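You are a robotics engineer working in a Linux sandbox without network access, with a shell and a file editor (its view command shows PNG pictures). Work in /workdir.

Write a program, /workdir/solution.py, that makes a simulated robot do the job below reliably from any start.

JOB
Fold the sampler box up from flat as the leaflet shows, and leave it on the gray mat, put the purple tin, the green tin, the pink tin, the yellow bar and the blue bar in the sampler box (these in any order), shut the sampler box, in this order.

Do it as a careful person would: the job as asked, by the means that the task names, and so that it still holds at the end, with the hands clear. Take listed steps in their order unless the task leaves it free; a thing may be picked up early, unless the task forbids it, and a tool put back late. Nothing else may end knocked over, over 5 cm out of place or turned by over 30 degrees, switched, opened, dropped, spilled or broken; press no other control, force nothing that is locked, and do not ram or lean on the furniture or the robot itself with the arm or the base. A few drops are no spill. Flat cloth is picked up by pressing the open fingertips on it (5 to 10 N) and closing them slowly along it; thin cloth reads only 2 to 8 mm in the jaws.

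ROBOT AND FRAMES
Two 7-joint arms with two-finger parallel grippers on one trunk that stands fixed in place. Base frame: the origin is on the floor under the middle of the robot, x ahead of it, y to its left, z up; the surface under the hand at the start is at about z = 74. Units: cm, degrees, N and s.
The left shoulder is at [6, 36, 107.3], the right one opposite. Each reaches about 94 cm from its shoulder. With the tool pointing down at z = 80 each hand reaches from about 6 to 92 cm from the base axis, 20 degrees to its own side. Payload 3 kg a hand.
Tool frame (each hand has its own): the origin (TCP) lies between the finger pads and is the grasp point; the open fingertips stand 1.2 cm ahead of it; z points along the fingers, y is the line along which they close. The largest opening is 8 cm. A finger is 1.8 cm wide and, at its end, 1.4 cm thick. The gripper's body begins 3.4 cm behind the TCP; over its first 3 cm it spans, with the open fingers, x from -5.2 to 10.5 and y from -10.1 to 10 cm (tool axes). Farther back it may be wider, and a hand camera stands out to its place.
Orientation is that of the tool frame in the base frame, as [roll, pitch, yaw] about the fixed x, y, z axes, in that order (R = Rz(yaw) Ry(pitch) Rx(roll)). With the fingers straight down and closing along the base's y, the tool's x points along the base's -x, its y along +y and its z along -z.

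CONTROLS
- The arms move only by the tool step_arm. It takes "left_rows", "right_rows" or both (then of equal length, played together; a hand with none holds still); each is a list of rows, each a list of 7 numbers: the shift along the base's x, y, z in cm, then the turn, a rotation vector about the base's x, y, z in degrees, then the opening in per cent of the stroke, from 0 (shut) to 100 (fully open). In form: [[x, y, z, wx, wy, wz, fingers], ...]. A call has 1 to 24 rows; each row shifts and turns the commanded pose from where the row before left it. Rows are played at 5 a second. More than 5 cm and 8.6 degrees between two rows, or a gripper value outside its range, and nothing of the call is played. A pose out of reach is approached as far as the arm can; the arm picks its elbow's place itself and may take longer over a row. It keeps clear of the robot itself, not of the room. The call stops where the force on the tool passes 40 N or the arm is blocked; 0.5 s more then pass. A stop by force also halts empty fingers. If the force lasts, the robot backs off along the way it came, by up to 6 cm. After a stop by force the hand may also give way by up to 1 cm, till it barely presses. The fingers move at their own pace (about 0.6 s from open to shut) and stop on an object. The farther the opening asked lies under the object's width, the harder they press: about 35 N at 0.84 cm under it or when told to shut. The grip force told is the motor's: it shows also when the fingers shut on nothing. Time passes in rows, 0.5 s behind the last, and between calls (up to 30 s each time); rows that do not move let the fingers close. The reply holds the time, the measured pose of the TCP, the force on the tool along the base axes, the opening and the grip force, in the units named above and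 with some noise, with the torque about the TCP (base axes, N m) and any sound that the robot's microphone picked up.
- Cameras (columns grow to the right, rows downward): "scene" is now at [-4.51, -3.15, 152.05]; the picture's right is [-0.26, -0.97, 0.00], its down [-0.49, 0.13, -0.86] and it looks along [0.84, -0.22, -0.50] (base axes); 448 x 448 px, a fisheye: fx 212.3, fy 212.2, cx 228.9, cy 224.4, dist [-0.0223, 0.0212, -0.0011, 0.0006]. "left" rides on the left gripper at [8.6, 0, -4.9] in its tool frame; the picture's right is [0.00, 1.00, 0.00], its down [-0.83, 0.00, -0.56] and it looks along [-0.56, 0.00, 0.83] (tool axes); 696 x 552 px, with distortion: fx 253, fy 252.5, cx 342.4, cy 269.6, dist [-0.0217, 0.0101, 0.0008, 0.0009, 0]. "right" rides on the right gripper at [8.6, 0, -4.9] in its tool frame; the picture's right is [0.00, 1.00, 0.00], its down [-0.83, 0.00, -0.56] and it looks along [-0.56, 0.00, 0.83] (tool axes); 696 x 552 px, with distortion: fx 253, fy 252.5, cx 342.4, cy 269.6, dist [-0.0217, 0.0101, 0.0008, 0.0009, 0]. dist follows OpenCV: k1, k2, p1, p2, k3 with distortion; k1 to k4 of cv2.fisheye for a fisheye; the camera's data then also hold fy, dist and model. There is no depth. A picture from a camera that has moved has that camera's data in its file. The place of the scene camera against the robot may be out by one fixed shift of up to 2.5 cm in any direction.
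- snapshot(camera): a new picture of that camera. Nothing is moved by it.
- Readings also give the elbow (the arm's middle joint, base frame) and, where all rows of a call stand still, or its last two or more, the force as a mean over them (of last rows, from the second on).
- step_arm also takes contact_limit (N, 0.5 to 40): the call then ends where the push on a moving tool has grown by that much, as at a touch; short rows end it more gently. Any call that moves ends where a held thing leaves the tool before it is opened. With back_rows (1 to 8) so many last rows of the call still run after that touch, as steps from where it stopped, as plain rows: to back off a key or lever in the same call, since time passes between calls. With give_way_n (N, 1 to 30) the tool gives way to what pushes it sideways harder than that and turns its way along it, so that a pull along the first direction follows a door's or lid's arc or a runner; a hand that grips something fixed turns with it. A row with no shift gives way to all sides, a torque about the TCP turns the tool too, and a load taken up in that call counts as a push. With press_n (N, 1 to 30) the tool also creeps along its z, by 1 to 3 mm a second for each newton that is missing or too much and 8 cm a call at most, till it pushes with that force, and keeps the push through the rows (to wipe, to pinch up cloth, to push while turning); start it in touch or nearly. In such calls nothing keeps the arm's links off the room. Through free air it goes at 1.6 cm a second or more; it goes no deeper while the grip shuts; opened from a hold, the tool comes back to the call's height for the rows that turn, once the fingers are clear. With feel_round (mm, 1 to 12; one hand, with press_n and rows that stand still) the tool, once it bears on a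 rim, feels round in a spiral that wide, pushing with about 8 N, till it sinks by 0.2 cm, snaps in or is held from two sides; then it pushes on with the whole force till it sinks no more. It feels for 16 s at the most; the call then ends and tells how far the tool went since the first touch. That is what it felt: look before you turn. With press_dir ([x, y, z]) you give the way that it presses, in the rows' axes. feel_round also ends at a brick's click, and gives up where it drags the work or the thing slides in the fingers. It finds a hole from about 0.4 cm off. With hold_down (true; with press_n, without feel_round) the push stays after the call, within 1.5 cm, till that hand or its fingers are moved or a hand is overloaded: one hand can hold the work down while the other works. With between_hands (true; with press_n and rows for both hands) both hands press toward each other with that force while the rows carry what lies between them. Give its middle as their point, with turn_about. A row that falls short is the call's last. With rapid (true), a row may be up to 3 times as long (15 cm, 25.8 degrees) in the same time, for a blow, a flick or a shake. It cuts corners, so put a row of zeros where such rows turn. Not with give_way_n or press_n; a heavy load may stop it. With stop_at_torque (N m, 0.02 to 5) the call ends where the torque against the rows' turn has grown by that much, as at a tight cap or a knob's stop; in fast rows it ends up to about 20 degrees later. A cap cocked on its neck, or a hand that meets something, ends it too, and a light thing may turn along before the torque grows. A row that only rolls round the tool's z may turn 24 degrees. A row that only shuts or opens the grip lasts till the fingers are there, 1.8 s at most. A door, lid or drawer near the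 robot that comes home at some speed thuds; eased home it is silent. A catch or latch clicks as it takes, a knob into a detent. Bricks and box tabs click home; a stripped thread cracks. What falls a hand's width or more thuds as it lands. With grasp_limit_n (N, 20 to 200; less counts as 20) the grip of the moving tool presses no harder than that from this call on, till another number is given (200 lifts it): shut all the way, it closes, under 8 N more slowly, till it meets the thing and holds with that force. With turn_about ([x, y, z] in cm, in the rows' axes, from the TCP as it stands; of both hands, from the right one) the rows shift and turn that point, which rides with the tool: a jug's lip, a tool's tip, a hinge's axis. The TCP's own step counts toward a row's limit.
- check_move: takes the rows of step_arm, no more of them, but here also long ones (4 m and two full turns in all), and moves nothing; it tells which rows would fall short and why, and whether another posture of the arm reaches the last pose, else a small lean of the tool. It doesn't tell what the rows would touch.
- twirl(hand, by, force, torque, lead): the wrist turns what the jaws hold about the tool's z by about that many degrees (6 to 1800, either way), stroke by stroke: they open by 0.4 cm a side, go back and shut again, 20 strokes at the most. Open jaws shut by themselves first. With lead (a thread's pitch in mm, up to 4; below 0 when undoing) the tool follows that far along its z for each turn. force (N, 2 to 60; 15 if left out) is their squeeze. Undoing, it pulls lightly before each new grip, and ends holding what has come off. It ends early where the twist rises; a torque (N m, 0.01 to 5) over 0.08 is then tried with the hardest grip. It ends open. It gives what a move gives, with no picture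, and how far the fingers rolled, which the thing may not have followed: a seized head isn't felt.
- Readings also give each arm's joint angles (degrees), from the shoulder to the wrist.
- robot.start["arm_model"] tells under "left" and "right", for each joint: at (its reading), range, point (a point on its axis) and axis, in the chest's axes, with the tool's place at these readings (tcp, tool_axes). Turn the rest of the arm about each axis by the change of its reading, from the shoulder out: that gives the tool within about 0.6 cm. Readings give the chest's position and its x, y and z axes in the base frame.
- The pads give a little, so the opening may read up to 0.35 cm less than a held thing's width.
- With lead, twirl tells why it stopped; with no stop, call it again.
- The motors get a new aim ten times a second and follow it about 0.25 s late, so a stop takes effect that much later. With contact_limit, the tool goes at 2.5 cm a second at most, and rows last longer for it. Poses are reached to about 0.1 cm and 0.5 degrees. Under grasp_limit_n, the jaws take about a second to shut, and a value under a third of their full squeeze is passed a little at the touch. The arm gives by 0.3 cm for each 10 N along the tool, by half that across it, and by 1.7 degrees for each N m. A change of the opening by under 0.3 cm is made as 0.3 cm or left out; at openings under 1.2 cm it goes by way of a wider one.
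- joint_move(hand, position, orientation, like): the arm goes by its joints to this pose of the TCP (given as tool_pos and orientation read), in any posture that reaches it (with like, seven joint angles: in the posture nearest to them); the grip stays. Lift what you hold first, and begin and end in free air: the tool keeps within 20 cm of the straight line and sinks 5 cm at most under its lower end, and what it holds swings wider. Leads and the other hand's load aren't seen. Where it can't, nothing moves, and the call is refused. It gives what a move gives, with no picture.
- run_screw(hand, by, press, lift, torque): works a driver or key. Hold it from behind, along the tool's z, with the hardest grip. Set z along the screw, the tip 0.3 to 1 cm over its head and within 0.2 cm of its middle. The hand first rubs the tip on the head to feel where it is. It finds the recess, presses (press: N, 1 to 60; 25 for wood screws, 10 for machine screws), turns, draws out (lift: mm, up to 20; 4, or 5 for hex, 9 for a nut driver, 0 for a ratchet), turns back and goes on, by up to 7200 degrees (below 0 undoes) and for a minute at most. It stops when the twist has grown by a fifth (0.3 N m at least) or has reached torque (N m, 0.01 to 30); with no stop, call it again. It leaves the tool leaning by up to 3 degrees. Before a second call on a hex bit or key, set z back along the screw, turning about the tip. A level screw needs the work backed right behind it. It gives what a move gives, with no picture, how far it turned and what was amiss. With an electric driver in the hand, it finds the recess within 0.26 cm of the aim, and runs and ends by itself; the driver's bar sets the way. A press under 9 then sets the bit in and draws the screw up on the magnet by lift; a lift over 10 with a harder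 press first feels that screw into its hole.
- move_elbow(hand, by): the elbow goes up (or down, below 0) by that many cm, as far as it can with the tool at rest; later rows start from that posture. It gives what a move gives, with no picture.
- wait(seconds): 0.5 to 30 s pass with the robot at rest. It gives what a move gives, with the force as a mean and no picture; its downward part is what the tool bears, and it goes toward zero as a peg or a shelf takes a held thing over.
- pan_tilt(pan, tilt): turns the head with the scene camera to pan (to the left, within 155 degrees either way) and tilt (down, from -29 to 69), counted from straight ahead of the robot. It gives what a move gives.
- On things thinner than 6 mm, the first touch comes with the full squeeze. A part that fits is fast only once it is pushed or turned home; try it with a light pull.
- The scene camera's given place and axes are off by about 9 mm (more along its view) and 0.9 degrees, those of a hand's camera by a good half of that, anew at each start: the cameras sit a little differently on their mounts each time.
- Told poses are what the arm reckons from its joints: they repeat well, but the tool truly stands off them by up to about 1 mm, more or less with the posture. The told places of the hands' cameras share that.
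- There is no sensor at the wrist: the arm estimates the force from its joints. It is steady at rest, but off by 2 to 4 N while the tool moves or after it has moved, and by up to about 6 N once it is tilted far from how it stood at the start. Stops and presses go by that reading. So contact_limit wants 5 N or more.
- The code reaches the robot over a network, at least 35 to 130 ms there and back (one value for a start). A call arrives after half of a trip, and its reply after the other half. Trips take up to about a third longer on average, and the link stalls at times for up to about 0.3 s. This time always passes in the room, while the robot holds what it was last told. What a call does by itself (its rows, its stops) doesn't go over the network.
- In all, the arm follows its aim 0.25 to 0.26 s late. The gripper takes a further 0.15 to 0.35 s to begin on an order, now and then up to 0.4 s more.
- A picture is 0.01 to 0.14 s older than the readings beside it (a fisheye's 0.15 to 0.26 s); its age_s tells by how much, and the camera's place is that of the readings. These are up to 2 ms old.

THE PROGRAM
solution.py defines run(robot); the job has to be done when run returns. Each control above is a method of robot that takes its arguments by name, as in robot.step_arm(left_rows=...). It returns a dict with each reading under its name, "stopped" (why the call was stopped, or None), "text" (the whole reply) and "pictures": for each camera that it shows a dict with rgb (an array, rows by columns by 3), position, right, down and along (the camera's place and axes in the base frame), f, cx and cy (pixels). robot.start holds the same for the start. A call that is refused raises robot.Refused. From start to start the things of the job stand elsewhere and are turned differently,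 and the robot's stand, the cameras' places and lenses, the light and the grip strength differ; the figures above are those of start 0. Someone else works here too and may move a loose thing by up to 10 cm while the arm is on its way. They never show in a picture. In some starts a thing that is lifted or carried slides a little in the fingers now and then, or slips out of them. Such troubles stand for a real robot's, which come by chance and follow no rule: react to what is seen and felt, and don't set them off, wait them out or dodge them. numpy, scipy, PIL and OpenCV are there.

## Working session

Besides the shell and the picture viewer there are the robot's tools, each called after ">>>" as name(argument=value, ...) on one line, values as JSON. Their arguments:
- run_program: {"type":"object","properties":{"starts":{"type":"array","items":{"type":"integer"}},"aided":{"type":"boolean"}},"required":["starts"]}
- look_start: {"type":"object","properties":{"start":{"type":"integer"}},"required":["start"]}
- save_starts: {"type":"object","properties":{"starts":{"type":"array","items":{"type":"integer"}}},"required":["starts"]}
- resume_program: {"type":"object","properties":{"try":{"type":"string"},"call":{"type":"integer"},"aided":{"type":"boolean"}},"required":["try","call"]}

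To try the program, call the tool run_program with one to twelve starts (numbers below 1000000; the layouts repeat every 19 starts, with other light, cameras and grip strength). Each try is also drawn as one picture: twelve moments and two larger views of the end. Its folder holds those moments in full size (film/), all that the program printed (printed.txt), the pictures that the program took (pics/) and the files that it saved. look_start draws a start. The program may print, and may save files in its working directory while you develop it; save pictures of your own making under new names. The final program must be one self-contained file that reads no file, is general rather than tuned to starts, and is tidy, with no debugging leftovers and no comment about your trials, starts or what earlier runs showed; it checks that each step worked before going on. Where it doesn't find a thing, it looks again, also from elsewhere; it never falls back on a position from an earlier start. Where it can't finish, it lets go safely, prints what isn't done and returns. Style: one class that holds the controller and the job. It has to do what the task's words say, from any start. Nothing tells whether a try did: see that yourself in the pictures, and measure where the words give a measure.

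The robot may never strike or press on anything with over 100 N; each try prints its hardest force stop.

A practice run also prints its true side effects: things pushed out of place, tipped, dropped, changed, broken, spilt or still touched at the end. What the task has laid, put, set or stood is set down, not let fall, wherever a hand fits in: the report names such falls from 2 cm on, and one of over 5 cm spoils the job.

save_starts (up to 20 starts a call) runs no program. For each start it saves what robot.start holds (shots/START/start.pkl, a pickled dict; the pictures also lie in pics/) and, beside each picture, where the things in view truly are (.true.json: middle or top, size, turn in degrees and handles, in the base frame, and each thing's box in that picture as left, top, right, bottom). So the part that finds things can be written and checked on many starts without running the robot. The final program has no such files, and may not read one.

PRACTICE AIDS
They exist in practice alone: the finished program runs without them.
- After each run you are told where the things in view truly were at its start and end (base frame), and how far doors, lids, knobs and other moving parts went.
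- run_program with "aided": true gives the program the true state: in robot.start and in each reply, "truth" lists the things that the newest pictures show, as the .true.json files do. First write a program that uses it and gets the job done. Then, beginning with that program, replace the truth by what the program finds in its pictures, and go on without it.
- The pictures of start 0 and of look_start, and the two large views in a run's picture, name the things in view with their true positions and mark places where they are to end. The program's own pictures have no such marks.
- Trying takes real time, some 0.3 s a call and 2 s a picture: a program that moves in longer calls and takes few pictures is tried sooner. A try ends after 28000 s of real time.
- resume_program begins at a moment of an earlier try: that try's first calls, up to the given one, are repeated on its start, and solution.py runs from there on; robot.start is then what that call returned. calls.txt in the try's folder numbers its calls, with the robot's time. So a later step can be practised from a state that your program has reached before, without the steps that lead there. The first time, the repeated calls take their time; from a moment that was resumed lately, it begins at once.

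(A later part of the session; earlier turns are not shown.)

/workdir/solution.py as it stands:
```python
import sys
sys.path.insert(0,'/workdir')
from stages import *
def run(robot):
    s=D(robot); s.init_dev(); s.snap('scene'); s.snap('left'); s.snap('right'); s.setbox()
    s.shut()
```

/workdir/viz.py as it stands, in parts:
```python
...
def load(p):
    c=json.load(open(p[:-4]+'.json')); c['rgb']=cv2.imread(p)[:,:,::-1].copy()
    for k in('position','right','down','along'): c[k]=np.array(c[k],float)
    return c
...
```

```bash
cd /workdir && python3 - <<'E'
import json,glob,numpy as np,pickle
names=set()
for i in range(19):
    T={}
    for f in glob.glob(f'shots/{i}/pics/*.true.json'):
        d=json.load(open(f))
        for t in (d if isinstance(d,list) else d['things']): T[t['name']]=t
    names|={n for n in T if not n.startswith('sampler box')}
    m=T['gray mat']; mc=m.get('centre',m.get('top')); b=T['sampler box']; B=T.get('cream prep board')
    c,s=np.cos(np.radians(B['yaw'])),np.sin(np.radians(B['yaw'])); P=np.array([[c*x-s*y,s*x+c*y] for x in(-B['size'][0]/2,B['size'][0]/2) for y in(-B['size'][1]/2,B['size'][1]/2)])+B['centre'][:2]
    k=P[:,1].argmin()
    o=[(n,T[n]) for n in T if not n.startswith('sampler box') and n not in('gray mat','cream prep board','box leaflet') and 'tin' not in n and 'bar' not in n]
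    it=np.array([T[n]['centre'] for n in T if ' tin' in n or ' bar' in n])
    S=pickle.load(open(f'shots/{i}/start.pkl','rb'))
    print(i,'mat',mc[:2],'box',b['centre'][:2],b['yaw'],'corner',(P[k]-mc[:2]).round(),'items',len(it),'dmin %.0f'%np.hypot(it[:,0]-6,it[:,1]-36).min(),[(n,(np.array(t.get('centre',t.get('top'))[:2])-mc[:2]).round().tolist(),[k for k in t if 'corner' in k] and (np.array(t[[k for k in t if 'corner' in k][0]])[:,1].max()-mc[1]).round()) for n,t in o],'R',np.round(S['right_tool_pos']),'L',np.round(S['left_tool_pos']))
print(names)
E
```

```text
0 mat [62.1, -11.0] box [57.6, -7.1] -158.0 corner [ 2. 24.] items 5 dmin 51 [] R [ 64. -11. 103.] L [ 53.  36. 102.]
1 mat [62.1, -11.0] box [63.4, -13.1] -176.0 corner [ 4. 24.] items 5 dmin 58 [] R [ 66. -11. 104.] L [ 49.  25. 100.]Traceback (most recent call last):
  File "<stdin>", line 10, in <module>
TypeError: 'NoneType' object is not subscriptable
```

```bash
cd /workdir && python3 - <<'E'
import json,glob,numpy as np,pickle
names=set()
for i in range(19):
    T={}
    for f in glob.glob(f'shots/{i}/pics/*.true.json'):
        d=json.load(open(f))
        for t in (d if isinstance(d,list) else d['things']): T[t['name']]=t
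    names|={n for n in T if not n.startswith('sampler box')}
    m=T['gray mat']; mc=np.array(m.get('centre',m.get('top'))); b=T['sampler box']; B=T.get('cream prep board'); cor=None
    if B:
        c,s=np.cos(np.radians(B['yaw'])),np.sin(np.radians(B['yaw'])); P=np.array([[c*x-s*y,s*x+c*y] for x in(-B['size'][0]/2,B['size'][0]/2) for y in(-B['size'][1]/2,B['size'][1]/2)])+B['centre'][:2]
        cor=(P[P[:,1].argsort()[:2]]-mc[:2]).round().tolist()
    o=[(n,T[n]) for n in T if not n.startswith('sampler box') and n not in('gray mat','cream prep board','box leaflet') and 'tin' not in n and 'bar' not in n]
    it=np.array([T[n]['centre'] for n in T if ' tin' in n or ' bar' in n])
    S=pickle.load(open(f'shots/{i}/start.pkl','rb'))
    print(i,mc[:2],'box',(b['centre'][:2]-mc[:2]).round(),b['yaw']%360,cor,len(it),'d%.0f'%np.hypot(it[:,0]-6,it[:,1]-36).min(),[(n[:7],(np.array(t.get('centre',t.get('top'))[:2])-mc[:2]).round().tolist(),[k for k in t if 'corner' in k] and float((np.array(t[[k for k in t if 'corner' in k][0]])[:,1].max()-mc[1]).round())) for n,t in o],np.round(S['right_tool_pos']),np.round(S['left_tool_pos']))
print(names)
E
cat runs/029_start8/solution.py runs/030_start8/solution.py | grep -v "^import\|^sys\|^from"; grep -A8 palm runs/024_start8/printed.txt | cut -c1-170; head -3 runs/029_start8/printed.txt
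```

```text
0 [ 62.1 -11. ] box [-4.  4.] 202.0 [[2.0, 24.0], [14.0, 32.0]] 5 d51 [] [ 64. -11. 103.] [ 53.  36. 102.]
1 [ 62.1 -11. ] box [ 1. -2.] 184.0 [[4.0, 24.0], [-7.0, 33.0]] 5 d58 [] [ 66. -11. 104.] [ 49.  25. 100.]
2 [62.1 -1. ] box [ 2. -1.] 172.0 None 5 d52 [] [ 66. -12. 102.] [ 48.  50. 108.]
3 [52.1 -6. ] box [ 0. -7.] 181.0 [[7.0, 24.0], [21.0, 26.0]] 5 d54 [] [ 66. -15. 104.] [ 55.  43. 104.]
4 [52.1 -1. ] box [-1. -6.] 152.0 [[3.0, 23.0], [-6.0, 33.0]] 5 d45 [] [ 41.  -5. 106.] [ 51.  39. 101.]
5 [ 62.1 -11. ] box [-6.  5.] 205.0 None 5 d57 [] [ 63. -19. 103.] [ 44.  31. 107.]
6 [62.1 -6. ] box [-2. -2.] 153.0 [[15.0, 25.0], [1.0, 27.0]] 5 d62 [] [ 41.  -6. 107.] [ 55.  31. 100.]
7 [ 62.1 -11. ] box [-5.  3.] 200.0 [[6.0, 29.0], [-20.0, 36.0]] 5 d42 [] [ 57. -15. 100.] [ 54.  33. 102.]
8 [57.1 -6. ] box [ 1. -2.] 174.0 [[3.0, 25.0], [11.0, 36.0]] 5 d38 [] [ 57. -11. 101.] [ 52.  34. 102.]
9 [ 62.1 -11. ] box [-6.  0.] 195.0 [[-1.0, 23.0], [-13.0, 30.0]] 5 d51 [] [ 60. -13. 104.] [ 53.  33. 102.]
10 [ 62.1 -11. ] box [-3. -6.] 205.0 None 5 d58 [] [ 56. -18. 106.] [ 55.  28. 108.]
11 [ 52.1 -11. ] box [-2.  3.] 169.0 [[-4.0, 24.0], [7.0, 32.0]] 5 d31 [] [ 41.  -5. 107.] [ 46.  38. 104.]
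12 [67.1 -1. ] box [-3. -6.] 154.0 None 5 d57 [] [ 48.  -4. 107.] [ 41.  34. 100.]
13 [ 52.1 -11. ] box [-4.  1.] 170.0 [[22.0, 26.0], [-3.0, 35.0]] 5 d51 [] [ 65. -21. 101.] [ 57.  37. 100.]
14 [57.1 -6. ] box [-1.  3.] 195.0 None 5 d49 [] [ 51. -10. 101.] [40. 35. 98.]
15 [ 57.1 -11. ] box [ 2. -5.] 189.0 [[6.0, 22.0], [-18.0, 33.0]] 5 d40 [] [ 66. -19.  99.] [54. 24. 99.]
16 [67.1 -6. ] box [-7. -1.] 196.0 None 5 d59 [] [ 62. -17.  99.] [ 48.  37. 102.]
17 [ 57.1 -11. ] box [ 2. -1.] 187.0 None 5 d50 [] [ 55. -16.  98.] [ 49.  28. 105.]
18 [ 62.1 -11. ] box [-2.  5.] 187.0 [[-15.0, 25.0], [-1.0, 25.0]] 5 d44 [] [48. -7. 99.] [ 57.  38. 104.]
{'gray mat', 'green tin', 'pink tin', 'purple tin', 'blue bar', 'cream prep board', 'box leaflet', 'yellow bar'}
def run(robot):
    s=D(robot); s.init_dev(); s.snap('scene'); s.snap('left'); s.setbox()
    u=heading(-90); O=('FW','WT','IW','LFE','RFE','RS','LS')
    def st(t): s.st(t,hands=['left'],only=O)
    at=lambda a,b,z,lean=0,**k: s.at((5,-7.56-(a+b)/2,z),0,(0,-lean),gap=b-a,ramp=True,**k)
    s.go('right',[dict(by=UP*8,step=2),s.at((0,16,12),90)]); st('off'); s.setbox()
    s.go('left',[at(-2.5,.15,1.6,rows=5),at(-.75,.15,1.6,rows=4),dict(rows=3)]); st('near')
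    s.go('left',[at(-.75,.15,1.2,step=.2),dict(rows=2)]); st('touch')
    for i in range(7):
        ok=s.go('left',[dict(by=-UP*.25,rows=2),dict(rows=2)]); st(i)
        if s.now['left_contact_force'][2]>32 or not ok: break
    s.snap('left')
    s.go('left',[dict(gap=0,rows=6)],grasp_limit_n=30); st('shut')
    s.go('left',[dict(gap=4,rows=4)]); st('open')
    s.snap('left'); s.snap('right'); st('end')
def run(robot):
    s=D(robot); s.init_dev(); s.snap('scene'); s.snap('left'); s.setbox()
    O=('FW','WT','IW','LFE','RFE','RS','LS')
    def st(t): s.st(t,hands=['left'],only=O)
    s.go('left',[dict(by=UP*7,step=1)]); st('up'); print([k for k in s.now if 'left_' not in k and 'right_' not in k])
    s.wait(5); st('wait')
    s.go('left',[s.at((0,-7.3,7),-90,gap=0),s.at((0,-7.3,5.9),-90,step=.3),dict(rows=2)]); st('touch')
    for i in range(8):
        ok=s.go('left',[dict(by=-UP*.25,rows=2),dict(rows=2)]); st(i)
        if s.now['left_contact_force'][2]>31 or not ok: break
    s.go('left',[dict(by=UP*7,step=1)]); st('up')
    p,R=campose(s.origin+s.axes@[0,5,12],s.axes@[0,-1,-1],s.axes@[-1,0,0])
    s.move(left=[s.at((0,-25,20),0)]); s.go('right',[dict(p=p,R=R,gap=8)])
    s.snap('right'); s.snap('scene'); st('end')
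palm t=158 box -0.1 0.1 0.2 y183 t0| L 5.1 -20.9 10.0 F -1 0 1 g0.0 | R -0.2 7.1 0.9 F 4 1 18 g0.0 | LBE=96 LS=84 RBE=97 RS=87
pre t=159 box 0.0 0.0 0.2 y182 t0| L 5.0 -20.9 0.6 F -3 -0 1 g0.0 | R 0.0 7.0 0.9 F 4 0 21 g0.0 | LBE=96 LS=84 RBE=98 RS=87
one t=164 box -0.1 0.2 0.2 y183 t0| L 5.0 -20.8 0.7 F -3 0 1 g0.0 | LBE=98 LS=88 RBE=99 RS=88
two t=171 box -0.1 0.3 0.2 y183 t0| L 5.1 -14.3 8.5 F -1 2 -1 g0.0 | IW=-2 LBE=98 LS=88 RBE=99 RFE=89 RS=88 WT=8
f t=172 box -0.1 0.2 0.2 y183 t0| L 5.0 -11.4 8.7 F -2 0 1 g0.0 | FW=-0 IW=-2 RFE=89 RS=88 WT=8
f t=174 box -0.1 0.2 0.2 y183 t0| L 4.9 -10.1 8.5 F -4 1 -0 g3.0 | FW=-0 LS=88 RFE=89 RS=88 WT=8
f t=175 box -0.1 0.2 0.2 y183 t0| L 5.1 -8.8 7.9 F -1 -0 -2 g6.0 | FW=-0 LS=88 RFE=89 RS=88 WT=8
f t=176 box -0.1 0.2 0.2 y182 t0| L 5.0 -7.9 6.6 F -1 -0 -1 g7.0 | FW=-0 LS=88 RFE=89 RS=88 WT=8
  !! hand clearance 1.0
  !! hand clearance 0.2
off t=215 box 0.1 -0.7 0.2 y182 t0| L 4.9 -7.2 2.5 F -2 2 1 g4.0 | FW=87 IW=103 RFE=89 RS=88 WT=40
  STOP stopped in row 11 (left hand): the held thing left the tool; the commanded pose is now the measured one
```

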